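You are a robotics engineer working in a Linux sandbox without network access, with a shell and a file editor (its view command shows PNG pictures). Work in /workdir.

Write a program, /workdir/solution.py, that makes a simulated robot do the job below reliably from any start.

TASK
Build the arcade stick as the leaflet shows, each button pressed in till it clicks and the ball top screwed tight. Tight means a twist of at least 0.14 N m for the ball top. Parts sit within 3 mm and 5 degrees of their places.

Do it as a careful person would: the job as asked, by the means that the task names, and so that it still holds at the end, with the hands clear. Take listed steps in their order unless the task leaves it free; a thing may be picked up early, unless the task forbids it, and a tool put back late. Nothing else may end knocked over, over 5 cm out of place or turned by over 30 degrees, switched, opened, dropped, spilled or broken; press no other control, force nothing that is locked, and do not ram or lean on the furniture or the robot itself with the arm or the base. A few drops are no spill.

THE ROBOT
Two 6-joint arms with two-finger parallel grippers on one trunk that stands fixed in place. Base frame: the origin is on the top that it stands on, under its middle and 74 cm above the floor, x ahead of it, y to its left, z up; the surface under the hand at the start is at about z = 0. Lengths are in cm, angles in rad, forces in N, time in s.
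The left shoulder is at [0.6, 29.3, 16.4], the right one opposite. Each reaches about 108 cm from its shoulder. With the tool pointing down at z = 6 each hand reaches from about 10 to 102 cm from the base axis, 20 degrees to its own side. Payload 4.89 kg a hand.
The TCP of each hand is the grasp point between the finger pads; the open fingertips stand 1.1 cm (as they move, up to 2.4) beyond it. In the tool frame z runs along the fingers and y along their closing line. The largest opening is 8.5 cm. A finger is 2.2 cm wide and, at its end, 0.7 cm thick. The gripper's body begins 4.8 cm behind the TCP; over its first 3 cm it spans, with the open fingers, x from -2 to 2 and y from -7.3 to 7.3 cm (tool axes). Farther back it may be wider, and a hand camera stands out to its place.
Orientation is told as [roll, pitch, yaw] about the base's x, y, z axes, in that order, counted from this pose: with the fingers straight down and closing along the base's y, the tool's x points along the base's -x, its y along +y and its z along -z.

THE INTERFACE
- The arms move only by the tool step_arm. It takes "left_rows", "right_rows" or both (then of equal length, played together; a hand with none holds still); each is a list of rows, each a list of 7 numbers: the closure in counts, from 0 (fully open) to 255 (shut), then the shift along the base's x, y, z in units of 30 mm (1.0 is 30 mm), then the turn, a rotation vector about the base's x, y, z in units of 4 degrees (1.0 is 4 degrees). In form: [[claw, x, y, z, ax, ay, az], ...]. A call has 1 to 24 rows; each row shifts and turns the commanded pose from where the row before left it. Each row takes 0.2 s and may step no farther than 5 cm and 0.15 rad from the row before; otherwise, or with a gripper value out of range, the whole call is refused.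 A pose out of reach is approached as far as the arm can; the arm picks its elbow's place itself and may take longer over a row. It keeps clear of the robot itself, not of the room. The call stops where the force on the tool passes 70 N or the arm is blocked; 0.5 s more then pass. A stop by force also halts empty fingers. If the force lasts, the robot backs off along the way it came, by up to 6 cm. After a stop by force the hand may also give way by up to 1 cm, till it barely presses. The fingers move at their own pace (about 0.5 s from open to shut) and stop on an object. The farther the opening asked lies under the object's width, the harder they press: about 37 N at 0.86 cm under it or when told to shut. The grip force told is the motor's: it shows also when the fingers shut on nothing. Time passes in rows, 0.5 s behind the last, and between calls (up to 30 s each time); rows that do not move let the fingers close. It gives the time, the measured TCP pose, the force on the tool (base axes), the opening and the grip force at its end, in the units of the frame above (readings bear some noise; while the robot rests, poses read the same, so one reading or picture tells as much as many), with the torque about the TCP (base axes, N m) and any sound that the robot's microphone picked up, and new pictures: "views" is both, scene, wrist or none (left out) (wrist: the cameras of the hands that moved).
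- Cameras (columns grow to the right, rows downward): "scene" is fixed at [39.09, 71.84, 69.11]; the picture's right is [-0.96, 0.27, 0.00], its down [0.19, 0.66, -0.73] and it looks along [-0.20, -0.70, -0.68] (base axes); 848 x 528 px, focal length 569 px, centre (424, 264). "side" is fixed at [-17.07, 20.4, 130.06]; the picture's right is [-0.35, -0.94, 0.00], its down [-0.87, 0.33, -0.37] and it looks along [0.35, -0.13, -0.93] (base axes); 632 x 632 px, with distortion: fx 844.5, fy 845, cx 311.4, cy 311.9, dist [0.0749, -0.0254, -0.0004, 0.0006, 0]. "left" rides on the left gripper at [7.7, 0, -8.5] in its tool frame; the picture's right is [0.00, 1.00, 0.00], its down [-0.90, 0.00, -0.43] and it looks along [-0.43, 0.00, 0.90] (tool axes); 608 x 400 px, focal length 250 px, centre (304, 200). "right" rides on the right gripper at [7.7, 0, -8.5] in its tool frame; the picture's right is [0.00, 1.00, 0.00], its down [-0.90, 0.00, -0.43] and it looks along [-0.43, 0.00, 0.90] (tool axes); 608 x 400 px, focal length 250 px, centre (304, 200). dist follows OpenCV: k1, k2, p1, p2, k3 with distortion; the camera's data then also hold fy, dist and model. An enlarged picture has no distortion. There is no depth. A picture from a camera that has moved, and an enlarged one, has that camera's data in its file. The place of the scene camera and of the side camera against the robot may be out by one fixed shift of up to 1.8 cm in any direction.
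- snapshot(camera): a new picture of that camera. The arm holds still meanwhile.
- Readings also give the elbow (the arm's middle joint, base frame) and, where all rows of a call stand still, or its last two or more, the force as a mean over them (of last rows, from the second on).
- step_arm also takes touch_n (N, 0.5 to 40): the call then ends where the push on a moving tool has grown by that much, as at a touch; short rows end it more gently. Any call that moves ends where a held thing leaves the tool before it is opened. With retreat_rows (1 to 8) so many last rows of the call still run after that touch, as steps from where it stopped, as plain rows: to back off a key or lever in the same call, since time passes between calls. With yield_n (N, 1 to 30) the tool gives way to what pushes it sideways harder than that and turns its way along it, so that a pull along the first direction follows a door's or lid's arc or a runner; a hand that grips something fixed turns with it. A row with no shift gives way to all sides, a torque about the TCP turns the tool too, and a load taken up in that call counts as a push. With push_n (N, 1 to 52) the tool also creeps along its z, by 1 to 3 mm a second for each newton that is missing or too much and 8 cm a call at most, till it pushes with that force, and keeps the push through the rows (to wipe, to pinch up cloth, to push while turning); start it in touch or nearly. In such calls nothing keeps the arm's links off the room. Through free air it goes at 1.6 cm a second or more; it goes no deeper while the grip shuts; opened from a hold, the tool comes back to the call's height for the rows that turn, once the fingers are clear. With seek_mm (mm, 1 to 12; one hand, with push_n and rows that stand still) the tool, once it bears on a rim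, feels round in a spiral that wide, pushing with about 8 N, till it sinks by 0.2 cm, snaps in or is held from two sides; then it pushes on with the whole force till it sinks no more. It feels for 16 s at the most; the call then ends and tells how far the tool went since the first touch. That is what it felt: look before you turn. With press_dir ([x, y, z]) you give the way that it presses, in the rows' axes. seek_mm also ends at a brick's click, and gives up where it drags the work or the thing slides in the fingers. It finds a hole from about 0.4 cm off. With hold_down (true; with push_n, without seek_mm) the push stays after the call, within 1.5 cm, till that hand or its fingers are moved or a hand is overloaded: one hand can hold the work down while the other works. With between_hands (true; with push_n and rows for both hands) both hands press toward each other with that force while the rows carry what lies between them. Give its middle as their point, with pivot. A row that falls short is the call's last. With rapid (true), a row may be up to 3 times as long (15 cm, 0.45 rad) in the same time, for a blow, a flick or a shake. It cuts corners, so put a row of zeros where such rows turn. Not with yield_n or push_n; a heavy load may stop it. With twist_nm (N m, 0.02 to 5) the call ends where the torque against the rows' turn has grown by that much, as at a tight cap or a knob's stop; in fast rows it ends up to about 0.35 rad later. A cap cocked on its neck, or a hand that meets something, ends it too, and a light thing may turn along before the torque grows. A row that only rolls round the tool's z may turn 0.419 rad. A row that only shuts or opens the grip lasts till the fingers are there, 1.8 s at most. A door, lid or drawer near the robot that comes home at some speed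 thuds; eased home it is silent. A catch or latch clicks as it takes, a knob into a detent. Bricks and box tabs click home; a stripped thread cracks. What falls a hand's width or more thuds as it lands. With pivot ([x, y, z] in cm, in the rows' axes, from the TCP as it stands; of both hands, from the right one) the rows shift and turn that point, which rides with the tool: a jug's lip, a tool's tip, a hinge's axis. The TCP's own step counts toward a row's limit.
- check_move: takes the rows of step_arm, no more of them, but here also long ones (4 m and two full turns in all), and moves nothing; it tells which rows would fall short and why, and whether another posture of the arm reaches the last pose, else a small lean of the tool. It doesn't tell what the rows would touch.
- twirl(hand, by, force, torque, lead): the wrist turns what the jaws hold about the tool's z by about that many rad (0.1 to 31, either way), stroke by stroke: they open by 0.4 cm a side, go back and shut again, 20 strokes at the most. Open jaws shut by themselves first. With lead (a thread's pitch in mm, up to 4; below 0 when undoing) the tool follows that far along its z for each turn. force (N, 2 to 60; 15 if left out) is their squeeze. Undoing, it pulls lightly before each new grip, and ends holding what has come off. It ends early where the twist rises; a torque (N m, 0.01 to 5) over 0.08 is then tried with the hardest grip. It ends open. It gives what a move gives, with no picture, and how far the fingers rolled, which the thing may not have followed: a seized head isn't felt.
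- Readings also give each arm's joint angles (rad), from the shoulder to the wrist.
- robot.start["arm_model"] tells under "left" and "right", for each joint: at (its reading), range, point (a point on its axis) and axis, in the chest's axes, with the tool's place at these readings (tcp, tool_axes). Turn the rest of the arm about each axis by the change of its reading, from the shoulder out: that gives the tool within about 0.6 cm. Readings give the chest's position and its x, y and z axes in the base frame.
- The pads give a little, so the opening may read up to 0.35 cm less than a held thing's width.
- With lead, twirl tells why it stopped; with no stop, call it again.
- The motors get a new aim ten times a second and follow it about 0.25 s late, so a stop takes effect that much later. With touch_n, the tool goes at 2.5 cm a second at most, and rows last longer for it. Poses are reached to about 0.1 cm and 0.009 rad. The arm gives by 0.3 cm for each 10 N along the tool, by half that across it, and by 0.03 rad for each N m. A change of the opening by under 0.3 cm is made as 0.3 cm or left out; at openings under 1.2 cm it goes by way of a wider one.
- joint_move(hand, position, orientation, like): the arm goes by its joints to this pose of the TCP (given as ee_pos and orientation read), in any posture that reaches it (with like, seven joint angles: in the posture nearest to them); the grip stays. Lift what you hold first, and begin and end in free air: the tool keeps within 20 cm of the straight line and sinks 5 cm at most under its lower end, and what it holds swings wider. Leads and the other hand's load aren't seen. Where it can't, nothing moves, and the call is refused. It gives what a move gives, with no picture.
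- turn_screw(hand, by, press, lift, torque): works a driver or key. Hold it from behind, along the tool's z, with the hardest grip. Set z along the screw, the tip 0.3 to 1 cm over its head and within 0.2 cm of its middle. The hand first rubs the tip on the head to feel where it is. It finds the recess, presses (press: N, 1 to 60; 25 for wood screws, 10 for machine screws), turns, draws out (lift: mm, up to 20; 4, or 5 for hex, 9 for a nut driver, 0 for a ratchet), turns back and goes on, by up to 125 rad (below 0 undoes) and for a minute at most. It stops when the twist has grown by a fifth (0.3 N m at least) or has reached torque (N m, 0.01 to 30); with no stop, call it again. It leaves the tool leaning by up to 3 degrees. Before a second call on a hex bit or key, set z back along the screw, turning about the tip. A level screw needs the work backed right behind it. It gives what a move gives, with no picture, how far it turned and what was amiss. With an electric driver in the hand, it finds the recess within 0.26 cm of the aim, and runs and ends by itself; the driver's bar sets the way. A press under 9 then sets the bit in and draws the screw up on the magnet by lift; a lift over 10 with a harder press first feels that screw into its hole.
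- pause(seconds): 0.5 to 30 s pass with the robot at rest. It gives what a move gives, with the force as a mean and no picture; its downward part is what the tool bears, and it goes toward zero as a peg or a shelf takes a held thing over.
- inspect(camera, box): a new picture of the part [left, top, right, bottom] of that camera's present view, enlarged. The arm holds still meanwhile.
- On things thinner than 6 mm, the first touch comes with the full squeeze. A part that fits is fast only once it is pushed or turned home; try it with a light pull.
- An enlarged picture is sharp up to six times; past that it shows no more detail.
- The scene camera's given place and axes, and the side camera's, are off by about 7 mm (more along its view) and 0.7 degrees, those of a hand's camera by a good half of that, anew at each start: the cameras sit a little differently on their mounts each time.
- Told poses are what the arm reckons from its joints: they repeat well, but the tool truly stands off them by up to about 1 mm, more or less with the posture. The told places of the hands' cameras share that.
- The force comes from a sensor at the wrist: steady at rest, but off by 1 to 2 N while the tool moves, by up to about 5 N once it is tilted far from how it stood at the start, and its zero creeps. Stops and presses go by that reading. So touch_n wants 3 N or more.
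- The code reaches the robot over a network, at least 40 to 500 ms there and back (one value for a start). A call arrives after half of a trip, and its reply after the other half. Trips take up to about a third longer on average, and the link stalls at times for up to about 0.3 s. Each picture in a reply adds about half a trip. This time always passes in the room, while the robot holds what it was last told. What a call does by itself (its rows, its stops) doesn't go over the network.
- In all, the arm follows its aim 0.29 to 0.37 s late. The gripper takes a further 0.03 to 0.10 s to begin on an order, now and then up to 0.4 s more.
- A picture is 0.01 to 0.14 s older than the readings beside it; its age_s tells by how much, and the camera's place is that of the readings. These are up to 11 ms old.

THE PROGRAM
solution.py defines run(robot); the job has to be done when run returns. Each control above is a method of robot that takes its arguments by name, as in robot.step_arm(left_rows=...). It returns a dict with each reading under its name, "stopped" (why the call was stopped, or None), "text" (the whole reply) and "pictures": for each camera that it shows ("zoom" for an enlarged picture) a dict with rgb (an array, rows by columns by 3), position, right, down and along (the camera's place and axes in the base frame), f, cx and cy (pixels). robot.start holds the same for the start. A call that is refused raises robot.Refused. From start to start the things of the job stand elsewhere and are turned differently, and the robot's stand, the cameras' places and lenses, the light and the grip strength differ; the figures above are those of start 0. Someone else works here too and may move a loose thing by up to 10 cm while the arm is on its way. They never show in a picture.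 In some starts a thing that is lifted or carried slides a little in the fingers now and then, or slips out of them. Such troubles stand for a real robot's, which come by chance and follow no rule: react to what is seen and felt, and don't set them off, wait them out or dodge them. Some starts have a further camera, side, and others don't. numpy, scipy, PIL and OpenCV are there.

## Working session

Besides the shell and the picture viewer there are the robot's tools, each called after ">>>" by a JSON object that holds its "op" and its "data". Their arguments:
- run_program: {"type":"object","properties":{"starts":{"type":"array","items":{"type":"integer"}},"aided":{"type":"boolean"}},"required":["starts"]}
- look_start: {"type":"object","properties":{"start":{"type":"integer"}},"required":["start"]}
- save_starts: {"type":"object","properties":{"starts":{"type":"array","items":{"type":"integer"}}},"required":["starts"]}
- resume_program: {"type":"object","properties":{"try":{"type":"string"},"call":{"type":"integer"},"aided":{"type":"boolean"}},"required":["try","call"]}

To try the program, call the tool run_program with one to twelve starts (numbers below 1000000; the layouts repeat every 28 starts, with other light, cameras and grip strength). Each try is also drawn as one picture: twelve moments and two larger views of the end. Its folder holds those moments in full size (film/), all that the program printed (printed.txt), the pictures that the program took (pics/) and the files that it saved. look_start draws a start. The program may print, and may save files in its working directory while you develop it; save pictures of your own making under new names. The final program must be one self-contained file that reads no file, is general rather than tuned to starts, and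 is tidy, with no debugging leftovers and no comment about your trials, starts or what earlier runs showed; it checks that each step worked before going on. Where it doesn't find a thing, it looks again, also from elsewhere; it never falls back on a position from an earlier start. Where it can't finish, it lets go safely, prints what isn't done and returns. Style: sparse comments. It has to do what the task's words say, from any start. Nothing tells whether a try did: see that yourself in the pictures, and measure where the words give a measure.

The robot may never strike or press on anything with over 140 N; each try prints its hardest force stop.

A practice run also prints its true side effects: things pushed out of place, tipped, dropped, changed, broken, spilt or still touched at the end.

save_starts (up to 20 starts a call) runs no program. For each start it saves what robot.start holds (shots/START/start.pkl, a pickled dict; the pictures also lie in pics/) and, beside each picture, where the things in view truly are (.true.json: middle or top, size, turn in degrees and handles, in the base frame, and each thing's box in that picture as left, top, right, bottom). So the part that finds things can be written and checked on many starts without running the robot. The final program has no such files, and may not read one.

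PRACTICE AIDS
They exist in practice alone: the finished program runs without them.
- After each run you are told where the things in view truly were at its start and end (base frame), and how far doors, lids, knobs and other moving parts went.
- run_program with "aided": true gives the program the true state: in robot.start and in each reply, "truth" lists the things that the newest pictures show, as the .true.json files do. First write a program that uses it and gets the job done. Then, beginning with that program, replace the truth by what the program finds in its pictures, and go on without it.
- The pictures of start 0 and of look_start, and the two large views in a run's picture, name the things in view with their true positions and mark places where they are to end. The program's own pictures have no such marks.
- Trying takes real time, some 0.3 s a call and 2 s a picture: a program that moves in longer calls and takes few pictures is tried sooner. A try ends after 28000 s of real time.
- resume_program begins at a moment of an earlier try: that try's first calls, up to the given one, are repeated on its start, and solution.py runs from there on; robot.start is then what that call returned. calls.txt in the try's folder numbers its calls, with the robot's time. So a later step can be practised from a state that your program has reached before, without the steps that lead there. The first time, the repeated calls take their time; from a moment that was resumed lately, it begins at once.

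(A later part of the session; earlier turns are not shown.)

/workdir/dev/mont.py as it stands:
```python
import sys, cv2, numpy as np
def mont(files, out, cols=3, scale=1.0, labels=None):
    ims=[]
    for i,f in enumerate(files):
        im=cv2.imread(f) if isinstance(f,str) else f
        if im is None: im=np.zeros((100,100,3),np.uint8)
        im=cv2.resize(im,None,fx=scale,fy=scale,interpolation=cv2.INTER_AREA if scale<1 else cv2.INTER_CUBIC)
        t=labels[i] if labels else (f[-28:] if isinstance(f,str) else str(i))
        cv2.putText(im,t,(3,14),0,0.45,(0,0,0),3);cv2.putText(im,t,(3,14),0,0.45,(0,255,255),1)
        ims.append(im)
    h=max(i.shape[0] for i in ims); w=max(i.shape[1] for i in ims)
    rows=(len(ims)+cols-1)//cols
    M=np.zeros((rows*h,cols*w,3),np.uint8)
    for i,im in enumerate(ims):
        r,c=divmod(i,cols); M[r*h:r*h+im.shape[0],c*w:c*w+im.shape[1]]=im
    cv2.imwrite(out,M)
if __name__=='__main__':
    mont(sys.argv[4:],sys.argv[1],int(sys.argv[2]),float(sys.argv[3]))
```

```bash
cd /workdir && cat dev/c1.py
```

```text
# ---------------------------------------------------------------- the hands

class Setback(Exception):
    """A step did not work out."""


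class Lost(Setback):
    """A part could not be found or reached."""


class Slip(Setback):
    """The held part fell out of the fingers."""

    def __init__(self, part):
        super().__init__("the %s slipped out of the fingers" % part.name)
        self.part = part


class Hand:
    def __init__(self, robot, side):
        self.robot, self.side = robot, side
        self.sign = 1 if side == "left" else -1
        self.base = np.array(robot.start["arm_model"][side]["point"][0][:2], float)
        self.mount, self.calibrated = np.zeros(6), False
        self.claw, self.heard = 0, ""
        self.load = None    # the part between the fingers
        self.held = None    # its pose in the tool's frame
        self.span = 0.0     # its width between the fingers
        self.note(robot.start)
        self.resync()
        first = View(robot.start["pictures"][side], self.mount, None, self.opening)
        self.lens, self.f, self.size = self.tool.relative(first.told), first.f, np.array(first.rgb.shape[1::-1])

    def note(self, reply):
        self.position = np.array(reply[self.side + "_ee_pos"], float)
        self.measured_lean = Rotation.from_euler("xyz", reply[self.side + "_orientation"]).as_matrix()
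        self.opening = float(reply[self.side + "_width"])
        self.twist = float(reply[self.side + "_torque"][2])
        self.heard += " ".join(text for text in reply["text"].splitlines() if text.startswith("heard"))
        return reply["stopped"]

    def resync(self):
        self.aim, self.lean = self.position, self.measured_lean

    @property
    def tool(self):
        return Pose(self.position, self.measured_lean @ TOOL_DOWN)

    @property
    def carried(self):
        return self.tool.times(self.held)

    def bearing(self, point):
        """The way in which the arm stretches to have its wrist over a point."""
        x, y = point[:2] - self.base
        return np.arctan2(y, x) + self.sign * np.arcsin(min(1.0, 13.4 / np.hypot(x, y)))

    def wrist(self, tcp, lean):
        """The middles of the wrist's joints with the tool at that pose."""
        outer = tcp + 24.2 * lean[:, 2]
        across = yawed(self.bearing(outer))[:, 1]
        inner = outer - 10 * unit(np.cross(across, lean[:, 2]))
        return np.array([outer, inner, inner + 12.7 * self.sign * across])

    def angles(self, pose):
        """Roll, pitch and yaw, the yaw counted so that the wrist stays within its range."""
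        roll, pitch, yaw = Rotation.from_matrix(pose.axes).as_euler("xyz")
        middle = self.bearing(pose.origin)
        return np.array([roll, pitch, middle + wrapped(yaw - middle)])

    def rows(self, start, end, stride, swing=0.14):
        first, last, shift = self.angles(start), self.angles(end), end.origin - start.origin
        count = int(max(np.linalg.norm(shift) / stride, np.abs(last - first).sum() / swing)) + 1
        leans = Rotation.from_euler("xyz", np.linspace(first, last, count + 1))
        spins = (leans[1:] * leans[:-1].inv()).as_rotvec() / np.radians(4)
        return [[self.claw] + (shift / count / 3).tolist() + spin.tolist() for spin in spins]

    def reaches(self, tcp, lean):
        """Whether the arm can come down to a pose from above, with something to spare."""
        ends = [at(tcp, max(SAFE_Z, tcp[2])), tcp]
        targets = [end + shift for end in ends for shift in ([0.6, 0.6, 0], [-0.6, 0.6, 0], [0, -0.8, 0], [0, 0, 0])]
        poses = [Pose(self.aim, self.lean)] + [Pose(target, lean) for target in targets]
        approach, *legs = [self.rows(*leg, 100, 1.0) for leg in zip(poses, poses[1:])]
        if any(len(leg) > 1 for leg in legs):   # the wrist would have to unwind on the way down
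            return False
        return "fall short" not in self.robot.check_move(**{self.side + "_rows": sum(legs, approach)})["text"]

    def play(self, rows, **options):
        """Plays rows; tells why they stopped, or None."""
        for first in range(0, len(rows), 24):
            stopped = self.note(self.robot.step_arm(**{self.side + "_rows": rows[first:first + 24]}, **options))
            if self.load and self.opening < self.span - 0.7:
                part, self.load = self.load, None
                self.resync()
                raise Slip(part)
            if stopped:
                return stopped
        return None

    def stay(self, count=1, **options):
        return self.play([[self.claw, 0, 0, 0, 0, 0, 0]] * count, **options)

    def move(self, target, lean=None, stride=4.0, **options):
        """Goes straight to a pose; tells whether it got there."""
        target, lean = np.asarray(target, float), self.lean if lean is None else lean
        stopped = self.play(self.rows(Pose(self.aim, self.lean), Pose(target, lean), stride), **options)
        miss = self.position - target
        askew = Rotation.from_matrix(self.measured_lean @ lean.T).magnitude()
        self.aim = self.position if stopped or np.linalg.norm(miss) > 0.25 else target + 0.6 * miss
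        self.lean = self.measured_lean if askew > 0.015 else lean
        return not stopped and np.linalg.norm(miss) < 0.6 and askew < 0.05

    def go(self, target, lean=None):
        if not (self.move(target, lean) or self.move(target, lean, 2.0)):
            raise Setback("the %s arm was held up on its way" % self.side)

    def lower(self, target, force=5.0, stride=0.5):
        """Goes slowly, up to a touch; tells whether it got there."""
        return self.move(target, stride=stride, touch_n=force)

    def rise(self, z):
        if self.aim[2] < z - 0.1:
            self.move(at(self.aim, z), stride=2.0)

    def set_opening(self, opening):
        self.claw = int(round(np.clip((8.5 - opening) * 30.2, 0, 255)))

    def grip(self, opening):
        self.set_opening(opening)
        self.stay()

    def release(self):
        self.load = None
        self.grip(self.opening + 0.8)

    def bring(self, foot, lean=None):
        """Where the TCP goes to bring the foot of the held part to a point."""
        return foot - (self.tool.axes if lean is None else lean @ TOOL_DOWN) @ self.held.origin

    def look(self, points=None, margin=1.0):
        """A new picture: all of the view, or enlarged to show the points with a margin around them."""
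        if points is None:
            picture = self.robot.snapshot(camera=self.side)["pictures"][self.side]
        else:
            camera = self.tool.times(self.lens).times(Pose(self.mount[:3], turn(self.mount[3:])))
            local = camera.into(np.reshape(points, (-1, 3)))
            depth = np.maximum(local[:, 2:], 3.0)
            low, high = (self.size / 2 + self.f * (local[:, :2] + m) / depth for m in (-margin, margin))
            low, high = low.min(0), high.max(0)
            span = self.size * np.clip(((high - low) / self.size).max(), 1 / 6, 0.95)
            corner = np.clip((low + high - span) / 2, 0, self.size - span)
            box = np.round([*corner, *(corner + span)]).astype(int).tolist()
            picture = self.robot.inspect(camera=self.side, box=box)["pictures"]["zoom"]
        view = View(picture, self.mount, self.tool, self.opening)
        view.covers = [(self.load.shape, self.carried)] if self.load else []
        return view

    def look_at(self, shape, pose, margin):
        return self.look(pose.out([0 * UP, shape.height * UP]), shape.width / 2 + margin)

    def view_from(self, point, z, yaw=0.0, slant=0.2):
        """Brings the camera over a point as far as the arm can, with the hand at that height."""
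        lean = yawed(yaw)
        target = at(point, z) + lean @ [7.7 - slant * (z + 8.5 - point[2]), 0, 0]
        target[0] = np.clip(target[0], 17.0, 37.0)
        away = target[:2] - self.base
        target[:2] = self.base + unit(away) * np.clip(np.linalg.norm(away), 25, 82)
        self.rise(min(z, SAFE_Z))
        self.move(target, lean)

    def park(self):
        self.rise(20)
        self.go([30, np.clip(self.aim[1], -20, 20), max(self.aim[2], 32)], np.eye(3))
        self.go([24, 25 * self.sign, 55])
        self.go([11, 25 * self.sign, 62])

    def unpark(self):
        if self.aim[2] > 45:
            self.go([24, 22 * self.sign, 55])
            self.go([30, 15 * self.sign, 36])


# ---------------------------------------------------------------- the job

class Builder:
    def __init__(self, robot):
        self.robot = robot
        self.hands = [Hand(robot, "right"), Hand(robot, "left")]
        self.hand = None
        self.case = None
        self.done = []
        self.places = {}        # where the loose parts were last seen
        self.balked = []        # where and in which lean the hand met something beside the present part
        self.tumbled = set()    # the parts that may have rolled over

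    def other(self, hand):
        return self.hands[hand is self.hands[0]]

    def use(self, hand):
        if hand is not self.hand:
            self.other(hand).park()
            self.hand = hand
            hand.unpark()
        if not hand.calibrated:
            self.calibrate()

    def seat(self, part, z=None):
        return standing(self.case.out(at(part.place, 0)), part.seat if z is None else z)

    # ---- the case

    def find_case(self):
        hand = self.hand
        first = self.case.origin if self.case else np.array([25.0, 0.0, PANEL_Z])
        for shift, yaw in ((0, 0.0), (-14, 0.5), (14, -0.5), (0, 1.2), (0, -1.2)):
            hand.view_from(first + [0, shift, 0], 26, yaw)
            view = hand.look()
            fit = search_case(view, self.done)
            if fit.quality > 0.42 and fit.count > 150:
                self.case = Pose(view.on_plane(view.project(fit.pose.origin), PANEL_Z), yawed(fit.pose.yaw))
                return view, fit
        raise Setback("the case was not found")

    def calibrate(self):
        """Works out how the camera really sits on the hand, from the panel seen from several sides."""
        hand = self.hand
        hand.set_opening(8.5)
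        for _ in range(3):
            hand.mount = np.zeros(6)
            shots = [self.find_case()]
            for shift, z, yaw in ((5, 19, 0.0), (0, 14, -1.4), (-4, 13, 0.0), (0, 14, 1.4)):
                hand.mount, self.case, error = adjust_mount(shots, hand.mount, self.case)
                hand.view_from(self.case.out([1.0, 0.5, 0]) + [0, shift, 0], z, yaw)
                view = hand.look(self.case.out([[9, 3, 0], [9, -3, 0], [0, 6.5, 0], [0, -4, 0], [-8, 0, 0]]))
                fit = fit_case(view, self.case, self.done, [1, 1, 1, 0.02, 0.02, 0.03], 1.3)
                if fit.quality < 0.45:
                    break
                shots.append((view, fit))
            else:
                hand.mount, self.case, error = adjust_mount(shots[1:], hand.mount, self.case)
                if error < 0.04:
                    hand.calibrated = True
                    return
        raise Setback("the %s camera could not be calibrated" % hand.side)

    def follow_case(self, view):
        """Updates the case's pose from a close picture; tells whether it was found near its last place."""
        for search in (0.0, 1.0):
            fit = fit_case(view, self.case, self.done, [0.5, 0.5, 0.02, 0, 0, 0.01 + 0.04 * search], search)
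            if fit.quality > 0.55 and fit.count > 60:
                self.case = Pose(at(fit.pose.origin, PANEL_Z), fit.pose.axes)
                return True
        return False

    def floor(self, point):
        return PANEL_Z if (np.abs(self.case.into(point)[:2]) < CASE_HALF).all() else TRAY_Z

    def room(self, points, part):
        """How far the points keep from the case, the other parts and the leaflet."""
        gaps = [np.maximum((np.abs(self.case.into(points)[:, :2]) - CASE_HALF).max(1), points[:, 2] - PANEL_Z),
                LEAFLET_X + 0.7 * points[:, 2] - points[:, 0]]
        posts = [(self.case.out(at(SHAFT, 0)), 0.65, SHAFT_TOP)]
        for other, pose in [*self.places.items(), *((done, self.seat(done)) for done in self.done)]:
            if other is not part:
                middle, shape = pose.out(middle_of(other.shape)), other.shape
                posts.append((middle, shape.width / 2 + np.sin(pose.tilt), middle[2] + shape.height / 2))
        for middle, radius, top in posts:
            gaps.append(np.maximum(np.linalg.norm(points[:, :2] - middle[:2], axis=1) - radius, points[:, 2] - top))
        return float(np.min(gaps))

    def choose(self, part, options, opening, wanted):
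        """Of the options (cost, TCP, lean, ...), a cheap one with the wanted room that the arm reaches."""
        points = hand_points(opening)
        rated = []
        for cost, tcp, lean, *rest in options:
            wrist = self.hand.wrist(tcp, lean)
            room = min(wanted, self.room(Pose(tcp, lean @ TOOL_DOWN).out(points), part),
                       self.room(wrist, part) - 8, wrist[:, 2].min() - 15)
            if room > -0.6:
                rated.append((cost - room - 3 * min(room, 0), tcp, lean, *rest))
        rated.sort(key=lambda option: option[0])
        return next((option[1:] for option in rated[:100] if self.hand.reaches(*option[1:3])), None)

    # ---- finding a part

    def resembles(self, view, part, fit):
        """Whether what was fitted has the part's colour and, if that is red, is not the other red part."""
        if not has_colour(view, part, fit.pose):
            return False
        if part.hue != 2:
            return True
        middle = fit.pose.out(middle_of(part.shape))
        rival = fit_standing(view, BALL if part.shape is LARGE else LARGE, middle, self.floor(middle))
        return rival.quality < fit.quality - 0.1 * (part.shape is BALL)

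    def scan(self, parts):
        """Notes those of the parts that stand in view."""
        view, zooms = self.hand.look(), []
        for part in parts:
            for _, middle in spot(view, part, self.case, TRAY_Z)[:2]:
                if not any(np.linalg.norm(middle - centre) <= 4 for centre, _ in zooms):
                    zooms.append((middle, self.hand.look(middle, 7.0)))
                zoom = min(zooms, key=lambda entry: np.linalg.norm(middle - entry[0]))[1]
                fit = fit_standing(zoom, part.shape, middle, TRAY_Z)
                if fit.quality > least_quality(part) and self.resembles(zoom, part, fit):
                    self.places[part] = fit.pose
                    break

    def survey(self):
        for shift in (-22, 24):
            self.hand.view_from(np.array([26.0, self.case.origin[1] + shift, 2.0]), 22)
            self.scan([part for part in PARTS if part not in self.places])

    def examine(self, part, pose):
        """Looks from all round at a part that may have fallen over."""
        hand, shape = self.hand, part.shape
        middle = pose.out(middle_of(shape))
        floor, views = self.floor(middle), []
        hand.set_opening(8.5)
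< truncated lines 322-408 >
... (0.0, 0.2, 0.35, 0.6, 0.9)]
        sine = np.sin(pose.tilt)
        count = 16 if shape in (BALL, WASHER) or sine < 0.35 else 4 if sine > 0.95 else 2
        leans = []
        for yaw in pose.heading + np.arange(count) * 2 * np.pi / count:
            for pitch in (pitch for pitch in PITCHES if pitch < 1):
                axes = leaning(yaw, pitch).T @ pose.axes
                left = min(Pose(pose.origin, leaning(0, end) @ axes).tilt + 0.2 * abs(end) for end in PITCHES)
                leans.append(((3.0 if shape is WASHER else 0.6) * left + 0.3 * abs(pitch), leaning(yaw, pitch)))
        return leans

    def pinches(self, part, pose):
        """Where the part can be pinched, as (cost, lean, point, width)."""
        shape, axis, middle = part.shape, pose.axes[:, 2], pose.out(middle_of(part.shape))
        for cost, lean in self.leans(shape, pose):
            along = abs(lean[:, 1] @ axis)
            if shape is BALL:
                yield cost, lean, middle, shape.width
            elif along > 0.7:
                yield cost, lean, middle, shape.height
            else:
                yield cost, lean, pose.out(shape.pinch * UP) - along * shape.width / 2 * UP, shape.width
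                if part in BUTTONS and abs(lean[:, 2] @ axis) < 0.2:
                    yield cost + 0.6, lean, pose.out(0.7 * UP), 2 * shape.drums[0][0]

    def grips(self, part, pose):
        """Ways to take the part, as (cost, TCP, lean, width, whether the fingertips come down on the floor)."""
        shape, middle = part.shape, pose.out(middle_of(part.shape))
        floor, underside = self.floor(middle), middle[2] - rest_height(shape, pose.tilt)
        floor = underside if abs(underside - floor) < 0.7 else floor
        options = []
        for cost, lean, point, width in self.pinches(part, pose):
            sine, cosine, height = abs(lean[2, 0]), lean[2, 2], point[2] - floor
            if PAD_BACK * cosine > height + 0.1:
                continue
            # Near the floor the pinch moves to the pads' low corner.
            lack = max(0.0, shape.bite * cosine + FINGER_HALF * sine - height)
            aside = min(1.0, lack / max(sine, 1e-6))
            bite = shape.bite - (lack - aside * sine) / cosine
            tcp = point + lean @ [aside * np.sign(lean[2, 0]), 0, tip_reach(width) - bite]
            cost += sum(0.8 * (lean[:, 1] @ other[:, 1]) ** 4 / (1 + 0.5 * np.sum((tcp - place)[:2] ** 2))
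                        for place, other in self.balked)
            options.append((cost, tcp, lean, width, lack > 0))
        return options

    def grasp(self, part, pose):
        """Shuts the fingers on the part where it lies."""
        shape = part.shape
        for hand in (self.hand, self.other(self.hand)):
            if np.linalg.norm(pose.origin[:2] - hand.base) < 96:
                self.use(hand)
                choice = self.choose(part, self.grips(part, pose), shape.width + 0.9, 0.6)
                if choice:
                    break
        else:
            raise Lost("the %s is out of reach" % part.name)
        tcp, lean, width, grounded = choice
        hand.set_opening(width + 0.9)
        hand.rise(SAFE_Z)
        self.balked.append((tcp, lean))
        hand.go(at(tcp, SAFE_Z), lean)
        hand.go(at(tcp, max(tcp[2] + 3.5, 8.8)))
        if pose.tilt < UPRIGHT and not grounded:
            view = hand.look_at(shape, pose, 0.9)
            fit = fit_part(view, shape, pose, [0.5, 0.5, 0.3, 0, 0, 0], 0.8, floor=hiding(self.floor(pose.origin)))
            if fit.quality < least_quality(part):
                raise Setback("the %s is not where it was" % part.name)
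            pose = self.places[part] = fit.pose
            tcp = min(self.grips(part, pose), key=lambda option: np.abs(option[2] - lean).sum())[1]
            hand.go(at(tcp, hand.aim[2] - 0.6))
        hand.lower(tcp - 0.4 * grounded * UP)
        if hand.position[2] > tcp[2] + (0.9 if pose.tilt > UPRIGHT or grounded else 0.3):
            raise Setback("the fingers met something beside the %s" % part.name)
        hand.grip(width - 1.1)
        if abs(hand.opening - width) > 0.5:
            hand.release()
            raise Setback("the grip missed the %s" % part.name)
        hand.load, hand.held, hand.span = part, hand.tool.relative(pose), hand.opening
        hand.held.origin[1] -= hand.held.out(middle_of(shape))[1]
        self.balked.clear()

    def set_down(self):
        """Puts the held part on a bare patch of the panel, as upright as the hand can turn it."""
        hand, part = self.hand, self.hand.load
        hand.rise(SAFE_Z)
        options = []
        for yaw in np.arange(-2.1, 4.1, 0.35) * -hand.sign:
            for pitch in PITCHES:
                lean = leaning(yaw, pitch)
                pose = Pose(np.zeros(3), lean @ TOOL_DOWN).times(hand.held)
                for patch in PATCHES:
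                    middle = self.case.out(at(patch, rest_height(part.shape, pose.tilt)))
                    cost = pose.tilt + 0.05 * abs(yaw) + sum(np.allclose(lean, other) for _, other in self.balked)
                    options.append((cost, middle - pose.out(middle_of(part.shape)), lean))
        choice = self.choose(part, options, hand.span + 0.8, 0.3)
        if choice is None:
            raise Setback("there is no place to set down the %s" % part.name)
        tcp, lean = choice
        self.balked.append((tcp, lean))
        hand.go(at(tcp, SAFE_Z), lean)
        hand.go(tcp + 2.0 * UP)
        hand.lower(tcp - 0.8 * UP, 5.0, 0.1)
        if hand.position[2] > tcp[2] + 1.2:
            raise Setback("the hand met something while setting down the %s" % part.name)
        self.places[part] = hand.carried
        self.tumbled.add(part)
        self.balked.clear()
        hand.release()
        hand.rise(SAFE_Z)

    # ---- fitting a part

    def check_hold(self):
        """Measures how the part sits between the fingers."""
        hand, part = self.hand, self.hand.load
        view = hand.look_at(part.shape, hand.carried, 0.7)
        slack = [0.4, 0.1, 0.4, 0.02, 0.1, 0.0]
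        fits = [fit_part(view, part.shape, hand.carried, slack, search, hand.tool.axes) for search in (0.0, 0.9)]
        fit = max(fits, key=lambda f: f.quality)
        if fit.quality > least_quality(part):
            hand.held = hand.tool.relative(fit.pose)

    def placings(self, part):
        """Ways to hold the part upright in or on its place, as (cost, TCP, lean)."""
        hand, axis = self.hand, TOOL_DOWN @ self.hand.held.axes[:, 2]
        tilt = np.arccos(min(1.0, axis[2]))
        righting = turn(unit(np.cross(axis, UP)) * tilt * (tilt > 0.045))
        if part in BUTTONS:
            depths = {4.4: 0.0, 4.6: 0.3, 4.8: 0.6}
        else:
            depths = {5.6: 0.0, 6.4: 0.3, 7.2: 0.6, 7.9: 0.9} if part.shape is not BALL else {7.6: 0.0}
        options = []
        for yaw in np.arange(-2.1, 4.1, 0.35) * -hand.sign:
            lean = yawed(yaw) @ righting
            options += [(cost + 0.1 * abs(yaw), hand.bring(self.seat(part, z).origin, lean), lean)
                        for z, cost in depths.items()]
        return options

    def line_up(self, part):
        """Brings the held part just over its place; gives the height that its foot is to go down to."""
        hand = self.hand
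        mouth = PANEL_Z if part in BUTTONS else SHAFT_TOP
        for _ in range(4):
            choice = self.choose(part, self.placings(part), part.shape.width + 0.8, 0.05)
            if choice is None:
                raise Setback("the place of the %s is out of reach" % part.name)
            tcp, lean = choice
            depth = Pose(tcp, lean @ TOOL_DOWN).out(hand.held.origin)[2]
            aside = self.seat(part, CARRY_Z).origin + at(1.5 * unit(lean[:2, 0]), 0)
            hand.rise(max(hand.bring(aside)[2], hand.bring(aside, lean)[2]))
            hand.go(hand.bring(aside, lean), lean)
            if part in BUTTONS and not hand.lower(hand.bring(at(aside, 7.7))):
                hand.rise(hand.aim[2] + 2)
            self.check_hold()
            if not self.follow_case(hand.look(self.seat(part, PANEL_Z).origin, 4.2)):
                self.find_case()
            elif hand.carried.tilt < 0.06:
                hand.go(hand.bring(self.seat(part, max(mouth + 0.6, 6.6)).origin))
                hand.go(hand.bring(self.seat(part, mouth + 0.35).origin))
                return depth
        raise Setback("the %s could not be lined up" % part.name)

    def slide_on(self, part):
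        """Lowers the held part into or onto its place."""
        hand = self.hand
        for attempt in range(3):
            depth = self.line_up(part)
            enough = 8.5 if part.shape is BALL else max(depth + 0.15, 4.7 if part in BUTTONS else 7.0)
            hand.lower(hand.bring(self.seat(part, depth).origin), 5.0 if part.shape is BALL else 8.0, 0.15)
            if hand.carried.origin[2] > enough and attempt > 0:
                hand.stay(2, push_n=8, seek_mm=3, press_dir=[0, 0, -1])
                hand.resync()
            off = np.linalg.norm((hand.carried.origin - self.seat(part).origin)[:2])
            if hand.carried.origin[2] <= enough and off < 0.6:
                return
        if part.shape is BALL and part in self.tumbled:
            # Its hole is somewhere on the underside: it is set down turned, to bring the hole into view.
            hand.held = posed(BALL, hand.held.out(middle_of(BALL)), leaning(0, np.pi / 2))
        raise Setback("the %s would not go into place" % part.name)

    def press(self, part):
        hand = self.hand
        home = self.seat(part).out((part.shape.height + tip_reach(0)) * UP)
        if Pose(hand.aim, hand.lean).tilt > 0.05 or np.linalg.norm((hand.aim - home)[:2]) > 1:
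            hand.rise(SAFE_Z)
            choice = self.choose(part, [(abs(yaw), home, yawed(yaw)) for yaw in np.arange(-2, 2.1, 0.5)], 0, 0)
            hand.go(at(home, SAFE_Z), choice[1] if choice else np.eye(3))
        hand.rise(home[2] + 2.2)
        hand.grip(0)
        hand.go(home + 2.0 * UP)
        for force in (20, 30, 40):
            hand.lower(home - 1.5 * UP, force, 0.2)
            if "snap" in hand.heard:
                return
        raise Setback("the %s did not click" % part.name)

    def screw(self, part):
        """Turns the ball down its thread, then measures the twist that it bears."""
        hand = self.hand
        hand.load = None
        for _ in range(4):
            stopped = hand.note(self.robot.twirl(hand=hand.side, by=31, force=15, torque=0.3, lead=1.0))
            hand.resync()
            if stopped:
                break
        hand.grip(0)
        for _ in range(6):
            hand.move(hand.aim, yawed(-0.07) @ hand.lean)
            twist = hand.twist
            if twist > TIGHT:
                break
        hand.release()
        if twist <= TIGHT:
            self.tumbled.add(part)
            raise Setback("the %s did not come tight" % part.name)
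        hand.rise(SAFE_Z)
        self.follow_case(hand.look(self.seat(part, PANEL_Z).origin, 4.2))

    def fetch(self, part):
        """Takes the part, upright; one that has fallen over is first stood up on the panel."""
        for _ in range(5):
            pose = self.locate(part)
            self.grasp(part, pose)
            hand = self.hand
            hand.rise(hand.aim[2] + CARRY_Z - min(pose.origin[2], pose.out(part.shape.height * UP)[2]))
            across, along, down = hand.held.axes[:, 2]
            upright = down < 0 and abs(along) < 0.05 and abs(across) < (0.05 if part.shape is BALL else 0.45)
            if upright or part.shape is WASHER:
                return
            self.set_down()
        raise Setback("the %s could not be stood up" % part.name)

    def make_room(self, part):
        """Puts a loose part that lies right beside this one on the panel."""
        middles = {other: pose.out(middle_of(other.shape))[:2] for other, pose in self.places.items()}
        for other in middles if part in middles else ():
            gap = np.linalg.norm(middles[other] - middles[part]) - (other.shape.width + part.shape.width) / 2
            if other is not part and other.shape is not WASHER and gap < 1.2:
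                self.fetch(other)
                return self.set_down()

    def fit(self, part, failures):
        pose = None
        if self.hand.load:
            self.set_down()
        elif failures:
            self.hand.rise(SAFE_Z)
            self.hand.set_opening(8.5)
            self.find_case()
            self.hand.view_from(self.seat(part, PANEL_Z).origin, SAFE_Z)
            pose = self.find_at_seat(part)
        if pose is None:
            if failures > 2:
                self.make_room(part)
            self.fetch(part)
            self.slide_on(part)
        elif part.shape is BALL:
            self.grasp(part, pose)
        hand = self.hand
        self.places[part] = self.seat(part, PANEL_Z)
        if part.shape is BALL:
            self.screw(part)
        elif hand.load:
            hand.release()
        if part in BUTTONS:
            self.press(part)
        hand.rise(SAFE_Z)
        pose = self.find_at_seat(part)
        if pose is None or abs(pose.origin[2] - part.seat) > 0.3:
            raise Setback("the %s does not sit in its place" % part.name)

    def complete(self, part):
        self.balked.clear()
        for hand in self.hands:
            hand.heard = ""
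        failures = 0
        while failures < 12:
            try:
                self.fit(part, failures)
            except (Setback, self.robot.Refused) as setback:
                print(setback)
                failures += 3 if isinstance(setback, Lost) else 1
                if isinstance(setback, Slip):
                    self.places[setback.part] = standing(self.hand.position, self.floor(self.hand.position))
                    self.tumbled.add(setback.part)
            else:
                self.done.append(part)
                self.places.pop(part, None)
                return
        raise Setback("gave up on the %s" % part.name)

    def build(self):
        self.use(self.hands[0])
        self.survey()
        for part in PARTS:
            self.complete(part)

    def clear(self):
        """Lets go of what is still held and takes the hand away."""
        hand = self.hand
        if hand and hand.load:
            try:
                self.set_down()
            except Setback:
                if hand.load:
                    hand.lower(at(hand.aim, 2.0))
                    hand.release()
        if hand:
            hand.rise(25)


def run(robot):
    builder = Builder(robot)
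    for step in (builder.build, builder.clear):
        try:
            step()
        except (Setback, robot.Refused) as trouble:
            print(trouble)
    missing = [part.name for part in PARTS if part not in builder.done]
    print("not done: " + ", ".join(missing) if missing else "all parts are fitted and the ball top is tight")
```

```bash
cd /workdir && sed -n 318,412p dev/c1.py; sed -n 1,110p dev/v1.py
```

```text
        hand, shape = self.hand, part.shape
        middle = pose.out(middle_of(shape))
        floor, views = self.floor(middle), []
        hand.set_opening(8.5)
        for yaw in np.array([-1.4, 0.0, 1.4, 2.8]) * -hand.sign:
            hand.view_from(middle, 13, yaw, 1.0 if shape is BALL else 0.6)
            views.append(hand.look(middle, shape.width / 2 + 1.8))
        leads = [pose] + [fit_fallen(view, shape, middle, floor).pose for view in views if shape is not BALL]
        fit = max((fit_all_round(views, shape, lead, floor) for lead in leads), key=lambda f: f.quality)
        if sum(has_colour(view, part, fit.pose) for view in views) < 2 or not can_rest(shape, fit.pose):
            return Fit(pose)
        middle, axis = fit.pose.out(middle_of(shape)), fit.pose.axes[:, 2]
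        if shape is BALL:
            holes = [(view, find_hole(view, middle)) for view in views]
            facing = [(hole @ unit(view.eye - middle), hole) for view, hole in holes if hole is not None]
            axis = -max(facing, key=lambda entry: entry[0])[1] if facing else UP
        elif shape in (SLEEVE, WASHER) and axis[2] - 0.3 * axis[0] < 0:
            axis = -axis
        return Fit(pointing(shape, middle, axis, UPRIGHT), fit.quality)

    def search(self, part, hint):
        """Looks for the part from where the hand is; gives the best fit."""
        view, leads = self.hand.look(), []
        spots = [entry for floor in (TRAY_Z, PANEL_Z) for entry in spot(view, part, self.case, floor)]
        spots.sort(key=lambda entry: (0 if hint is None else 0.05 * np.linalg.norm(entry[1] - hint)) - entry[0])
        middles = [middle for _, middle in spots[:5]]
        for middle in [hint] + middles if hint is not None and hint[2] > PANEL_Z else middles:
            zoom, floor = self.hand.look(middle, 3.0), PANEL_Z if middle[2] > PANEL_Z else TRAY_Z
            fit = fit_standing(zoom, part.shape, middle, floor)
            if fit.quality < 0.72 and part.shape is not BALL:
                fallen = fit_fallen(zoom, part.shape, middle, floor)
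                fit = fallen if fallen.quality > fit.quality + 0.05 and fallen.pose.tilt > 0.2 else fit
            if fit.quality > least_quality(part) - 0.12 and self.resembles(zoom, part, fit):
                if fit.pose.tilt < UPRIGHT and fit.quality > least_quality(part) and part not in self.tumbled:
                    return Fit(fit.pose, 1.0)
                leads.append(fit)
        best = Fit(None)
        for lead in sorted(leads, key=lambda fit: -fit.quality)[:2]:
            if best.quality < sure_quality(part):
                best = max(best, self.examine(part, lead.pose), key=lambda fit: fit.quality)
        return best

    def searches(self, part, last):
        """Searches where the part was last seen, then all over the bench."""
        hand = self.hand
        if last:
            hand.view_from(last.origin, 16)
            yield self.search(part, last.out(middle_of(part.shape)))
        hand.set_opening(8.5)
        self.find_case()
        points = [np.array([x, self.case.origin[1] + y, 2.0]) for x, y in
                  ((26, 0), (26, 22), (26, -22), (14, 12), (14, -12), (26, 40), (26, -40))]
        points.sort(key=lambda point: np.linalg.norm(point - last.origin) if last else 0)
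        for point, yaw in [(p, 0.0) for p in points] + [(p, yaw) for p in points[:3] for yaw in (1.4, -1.4)]:
            hand.view_from(point, 20, yaw)
            yield self.search(part, None)

    def locate(self, part):
        last, best = self.places.pop(part, None), Fit(None)
        for fit in self.searches(part, last):
            best = max(best, fit, key=lambda f: f.quality)
            if best.quality > sure_quality(part):
                break
        if best.quality < least_quality(part) - 0.05:
            raise Lost("the %s was not found" % part.name)
        pose = best.pose
        if part.shape is BALL and part in self.tumbled and last and pose.tilt < UPRIGHT:
            pose = rolled(last, pose.out(middle_of(BALL)))
        self.places[part] = pose
        if self.floor(pose.origin) < PANEL_Z and (not last or np.linalg.norm(pose.origin - last.origin) > 1):
            self.hand.view_from(pose.origin, 16)
            self.scan([other for other in PARTS if other not in self.done and other is not part])
        return pose

    def find_at_seat(self, part):
        """The part's pose, if a picture from where the hand is shows it upright in or over its place."""
        view = self.hand.look_at(part.shape, self.seat(part), 1.5)
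        for z in (part.seat, part.seat + 0.75):
            fit = fit_part(view, part.shape, self.seat(part, z), [0.3, 0.3, 0.08, 0, 0, 0], 0.4, floor=PANEL_Z)
            off = np.linalg.norm((fit.pose.origin - self.seat(part).origin)[:2])
            if fit.quality > least_quality(part) and off < 0.4 and has_colour(view, part, fit.pose):
                return fit.pose
        return None

    # ---- taking a part

    def leans(self, shape, pose):
        """Leans of the hand in which to take a part, with their costs; the best let the hand turn it upright."""
        if pose.tilt < UPRIGHT:
            return [(0.15 * abs(yaw) + 2 * pitch, leaning(yaw, pitch))
                    for yaw in np.arange(-2.2, 3.9, 0.2) * -self.hand.sign for pitch in (0.0, 0.2, 0.35, 0.6, 0.9)]
        sine = np.sin(pose.tilt)
        count = 16 if shape in (BALL, WASHER) or sine < 0.35 else 4 if sine > 0.95 else 2
        leans = []
        for yaw in pose.heading + np.arange(count) * 2 * np.pi / count:
"""Builds the arcade stick: eight buttons, then the shaft sleeve, the dust washer and the ball top.

Lengths are in cm. Things are found by fitting their edges in the hand cameras' pictures.
"""
from dataclasses import dataclass

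import cv2
import numpy as np
from scipy.optimize import least_squares
from scipy.spatial.transform import Rotation

UP = np.array([0.0, 0.0, 1.0])
TOOL_DOWN = np.diag([-1.0, 1.0, -1.0])
PANEL_Z = 5.2
TRAY_Z = 0.4
SHAFT_TOP = 8.6
CARRY_Z = 9.8
SAFE_Z = 15.0
SHAFT = (-7.8, -0.6)
SEAT_Z = 3.0
UPRIGHT = 0.15
TIGHT = 0.25        # N m, well over the 0.14 asked for
FINGER_HALF = 1.1
PAD_BACK = 0.25     # the pads end this far behind the fingertips
CASE_HALF = np.array([13.0, 8.5])
LEAFLET_X = 39.0
BENCH = ((2.0, -58.0), (48.0, 58.0))
PATCHES = ((-6.5, 4.8), (-3.8, -4.5), (-3.6, 1.2))     # bare patches of the panel
PITCHES = (-0.45, -0.3, -0.15, 0.0, 0.3, 0.6, 0.9, 1.05, 1.2)


@dataclass(frozen=True)
class Shape:
    """A turned part, measured up from its foot. Without drums it is a ball."""
    width: float
    height: float
    pinch: float        # the height at which it is taken
    bite: float         # how far the fingertips go past that
    drums: tuple = ()   # (radius, bottom, top), the body first
    rings: tuple = ()   # (radius, height) of the edges that show


def button_shape(radius):
    body, rim, cap = radius - 0.195, radius - 0.079, radius - 0.395
    return Shape(2 * radius, 3.1, 2.35, 0.5, ((body, 0.06, 2.15), (rim, 2.15, 2.5), (cap, 2.5, 2.86)),
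                 ((body - 0.13, 0.0), (body, 0.06), (radius, 2.15), (rim, 2.5), (cap, 2.5), (cap, 2.86)))


LARGE = button_shape(1.65)
SMALL = button_shape(1.35)
SLEEVE = Shape(1.27, 2.4, 1.8, 0.6, ((0.635, 0.0, 2.4),), ((0.635, 0.0), (0.635, 2.4), (0.495, 2.4)))
WASHER = Shape(3.8, 0.2, 0.1, 0.4, ((1.87, 0.0, 0.2),), ((1.89, 0.0), (1.87, 0.2), (0.725, 0.2)))
BALL = Shape(3.48, 3.34, 1.6, 0.9)


@dataclass(frozen=True)
class Part:
    name: str
    shape: Shape
    place: tuple
    hue: float = None
    seat: float = SEAT_Z


# The leaflet's order, and each part's place on the panel (x away from the lever, y toward the label).
PARTS = (
    Part("small white button", SMALL, (-1.4, 5.8)),
    Part("small teal button", SMALL, (2.0, 5.8), 184),
    Part("large red button", LARGE, (0.8, 0.8), 2),
    Part("large yellow button", LARGE, (4.4, 2.0), 51),
    Part("large green button", LARGE, (8.1, 1.8), 130),
    Part("large blue button", LARGE, (0.4, -3.1), 221),
    Part("large orange button", LARGE, (4.0, -1.9), 26),
    Part("large purple button", LARGE, (7.7, -2.1), 271),
    Part("shaft sleeve", SLEEVE, SHAFT, None, PANEL_Z),
    Part("dust washer", WASHER, SHAFT, None, PANEL_Z),
    Part("ball top", BALL, SHAFT, 2, 7.65),
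)
BUTTONS = PARTS[:8]
WHITE = PARTS[0]


# ---------------------------------------------------------------- geometry

def turn(vector):
    return Rotation.from_rotvec(vector).as_matrix()


def yawed(angle):
    return turn([0.0, 0.0, angle])


def leaning(yaw, pitch):
    """A turn of the hand from pointing down; the pitch is about its closing line and lifts the camera."""
    return yawed(yaw) @ turn([0.0, pitch, 0.0])


def all_leans(count):
    """Turns that spread an axis evenly over all directions."""
    index = np.arange(count) + 0.5
    angles = np.stack([index * np.pi * (3 - np.sqrt(5)), np.arccos(1 - 2 * index / count)], 1)
    return Rotation.from_euler("ZY", angles).as_matrix()


def unit(vector):
    return vector / np.maximum(np.linalg.norm(vector, axis=-1, keepdims=True), 1e-9)


def at(point, z):
    return np.array([point[0], point[1], z], float)
```

```bash
cd /workdir && cat dev/dbg.py; cat dev/tw.py dev/lg.sh dev/sum.sh; cat runs/038_start106/printed.txt; python3 dev/mont.py view/m.png 2 1 runs/038_start106/a_1.png runs/038_start106/a_2.png runs/038_start106/b_1.png runs/038_start106/b_2.png
```

```text
# ---- practice only
import functools, time as _time, pickle as _pickle
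np.set_printoptions(precision=2, suppress=True, linewidth=200)
_log = open("log.txt", "w")
_state = {"depth": 0, "pic": 0, "truth": {}, "t": 0, "call": 0}
def _say(*a):
    _log.write("%3d %4.0f " % (_state["call"], _state["t"]) + " " * _state["depth"] + " ".join(str(x) for x in a) + "\n"); _log.flush()
def _fmt(x):
    if isinstance(x, Pose): return "P(%s ax%s yaw%.1f)" % (x.origin, x.axes[:, 2].round(3).tolist(), np.degrees(x.yaw))
    if isinstance(x, Fit): return "%s q%.2f n%d" % (_fmt(x.pose), x.quality, x.count)
    if isinstance(x, Part): return x.name
    if isinstance(x, Shape): return "w%.1f" % x.width
    if isinstance(x, View): return "v%d" % getattr(x, "n", -1)
    if isinstance(x, Hand): return x.side
    if isinstance(x, (tuple, list)): return "(" + ", ".join(_fmt(y) for y in x) + ")"
    if isinstance(x, float): return "%.2f" % x
    return str(x)
class _Robot:
    def __init__(s, r): s._r = r; s.start = r.start; s.Refused = r.Refused
    def __getattr__(s, k):
        f = getattr(s._r, k)
        def call(**kw):
            o = f(**kw); _state["call"] += 1; _state["t"] = o.get("t", _state["t"])
            for t in o.get("truth", []) or []: _state["truth"][t["name"]] = t
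            if k in ("inspect", "snapshot"): return o
            if k == "step_arm" and kw.get("right_rows", kw.get("left_rows"))[0][0] == 255: _state["tw"] = o[("right" if "right_rows" in kw else "left") + "_torque"][2]
            if k == "check_move":
                if "fall short" in o["text"] and _state.get("lastcheck") != _state["call"] - 1: _say("check", o["text"][30:130])
                _state["lastcheck"] = _state["call"]
                return o
            extra = [l[:260] for l in o["text"].split("\n") if not l.startswith(("stops so far", "left_", "right_", "chest", "t:", "left joints", "right joints", "head pan"))]
            extra = [l.split(";")[0].replace("the force on the tool changed by as much as was asked", "touch") if l.startswith("stopped in") else l for l in extra]
            side = kw.get("hand") or ("left" if "left_rows" in kw else "right")
            opts = {a: b for a, b in kw.items() if not a.endswith("_rows")}
            if (extra or opts) and side + "_ee_pos" in o: _say(k, opts, o[side + "_ee_pos"], "F", o[side + "_force"], "w", o[side + "_width"], "g", o[side + "_gripper_force"], extra)
            elif extra: _say(k, extra)
            return o
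        return call
def _wrap(cls, name, after=None):
    f = getattr(cls, name)
    @functools.wraps(f)
    def g(s, *a, **k):
        _say(">", name, *[_fmt(x) for x in a if isinstance(x, (Part, Hand))]); _state["depth"] += 1
        try: r = f(s, *a, **k)
        except Setback as e:
            _say("SETBACK", e); raise
        finally: _state["depth"] -= 1
        if r is not None or after: _say("<", name, _fmt(r), after(s, *a) if after else "")
        return r
    setattr(cls, name, g)
def _tr(s, p=None, *a):
    t = _state["truth"].get(p.name if isinstance(p, Part) else "arcade stick case")
    return "TRUE %s tilt %s z%s yaw %s" % (t["centre"], t["tilt"], t["foot_top_z"], t["yaw"]) if t else ""
for _n, _f in list(vars(Builder).items()):
    if callable(_f) and _n not in ("__init__", "other", "use", "identify", "follow_case", "seat", "floor", "room", "grips", "placings", "choose", "scan", "resembles", "search", "searches", "leans", "pinches"):
        _wrap(Builder, _n, {"calibrate": lambda s: "%s %s %s" % (s.hand.mount * [1, 1, 1, 100, 100, 100], _fmt(s.case), _tr(s)), "locate": _tr, "grasp": lambda s, p, q: _fmt(s.hand.held), "check_hold": lambda s: _fmt(s.hand.held) + _tr(s, s.hand.load), "fit": _tr, "set_down": lambda s: _fmt(list(s.places.values())[-1]), "examine": _tr, "find_at_seat": _tr, "screw": lambda s, p: "twist %.2f" % _state.get("tw", 0)}.get(_n))
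_look = Hand.look
def _look2(s, *a, **k):
    v = _look(s, *a, **k); _state["pic"] += 1; v.n = _state["pic"]; v.drawn = 0
    cv2.imwrite("v%03d.png" % v.n, v.rgb[..., ::-1])
    _pickle.dump(dict(f=v.f, centre=v.centre, told=(v.told.origin, v.told.axes), mount=s.mount, tool=(v.tool.origin, v.tool.axes), opening=v.opening, truth=dict(_state["truth"]), call=_state["call"], extra=_state.get("extra")), open("v%03d.pkl" % v.n, "wb"))
    return v
Hand.look = _look2
_fit_edges = fit_edges
def fit_edges(view, model, pose, slack, search=0.0, *a, **k):
    r = _fit_edges(view, model, pose, slack, search, *a, **k)
    if not _state.get("quiet"): _say("fit", _fmt(view), _fmt(r), "d", r.pose.origin - pose.origin)
    return r
def _hush(f):
    def g(*a, **k):
        _state["quiet"] = _state.get("quiet", 0) + 1
        try: r = f(*a, **k)
        finally: _state["quiet"] -= 1
        _say(" fit", _fmt(a[0]), f.__name__, _fmt(r)); return r
    return g
fit_fallen, fit_all_round, find_hole = _hush(fit_fallen), _hush(fit_all_round), _hush(find_hole)
_choose = Builder.choose
def _choose2(s, part, options, opening, wanted):
    r = _choose(s, part, options, opening, wanted)
    if r: _say("choose", r[0], "rpy", Rotation.from_matrix(r[1]).as_euler("xyz"), "room %.2f" % s.room(Pose(r[0], r[1] @ TOOL_DOWN).out(hand_points(opening)), part), "wrist z %.0f" % s.hand.wrist(r[0], r[1])[:, 2].min())
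    return r
Builder.choose = _choose2
_run = run
def run(robot):
    _run(_Robot(robot))
import glob,re,sys,numpy as np
np.set_printoptions(precision=2,suppress=True)
for d in sorted(sum((glob.glob(p) for p in sys.argv[1:]),[])):
  try:
    L=open(d+'/log.txt').read().split('\n')
    idx=[i for i,l in enumerate(L) if ' twirl ' in l]
    if len(idx)<3: continue
    if d.endswith('28_start63'): idx=idx[1:]
    rolled=[float(re.search(r'rolled: ([\d.]+)',L[i]).group(1)) for i in idx]
    pre=[l for l in L[:idx[0]] if 'touch_n' in l][-1]
    g=lambda l:np.array(eval(re.search(r'\} (\[.*?\])',l).group(1)))
    F=lambda l:re.search(r'F (\[.*?\])',l).group(1)
    ch=[l for l in L[:idx[0]] if 'check_hold None' in l][-1]
    p0=g(pre); p=[g(L[i])-p0 for i in idx[:3]]
    print(d[5:].replace('_start',' '), '%.1f'%sum(rolled[:3]), 'EARLY' if sum(rolled[:3])<40 else '', p0, re.search(r'w [\d.]+ g [\d.]+',pre).group(0), re.search(r'P\((\[.*?\]) ax(\[.*?\])',ch).group(1), 'd1',p[0].round(2),'d3',p[2].round(2))
  except Exception as e: print(d, 'n/a')
# lg.sh run part nlines
awk -v p="> complete $2" 'index($0,p){f=1;print;next} f&&/> complete/{exit} f' $1/log.txt | grep -vE " fit v|> (find_case|locate|grasp|check_hold|line_up|find_at_seat|fetch|slide_on|press|fit )|< find_case|< line_up" | awk '{k=$0; sub(/^ *[0-9]+ +[0-9]+ +/,"",k); if(k!=p) print; p=k}' | sed 's/  */ /g; s/stopped in row [0-9]* (\(right\|left\) hand): //; s/step_arm //' | cut -c1-${W:-190} | sed -n "${4:-1},${3:-40}p"
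for d in "$@"; do echo "== $d"; grep -E "SETBACK|heard: [^s]|left the|slid |slip|stopped: [^t]" $d/log.txt | awk '{k=$0; sub(/^ *[0-9]+ +[0-9]+ +/,"",k); if(k!=p) print; p=k}' | sed 's/  */ /g' | cut -c1-${W:-200} | head -${N:-8}; done
gate [0.02, 0.04, 0.35] [('ball', [16.8, 14.0, 9.4], -90.0, 0), ('shaf', [16.8, 14.0, 6.4], 114.0, 0), ('dust', [16.8, 14.1, 5.3], -44.0, 0)]
P1 [-2.1, -2.9, 0.7]
gate [0.02, 0.02, 0.02, 0.59] [('ball', [16.8, 14.0, 9.4], -87.0, 0), ('shaf', [16.8, 14.0, 6.4], 114.0, 0), ('dust', [16.8, 14.1, 5.3], -44.0, 0)]
P2 [0.1, -2.8, 4.8] 3.29 [16.75, 14.06, 7.76]
gate [0.02, 0.03, 0.02, 0.03, 0.03, 0.02] [('ball', [16.8, 14.0, 9.4], -86.0, 0), ('shaf', [16.8, 14.0, 6.4], 114.0, 0), ('dust', [16.8, 14.1, 5.3], -43.0, 0)]
```

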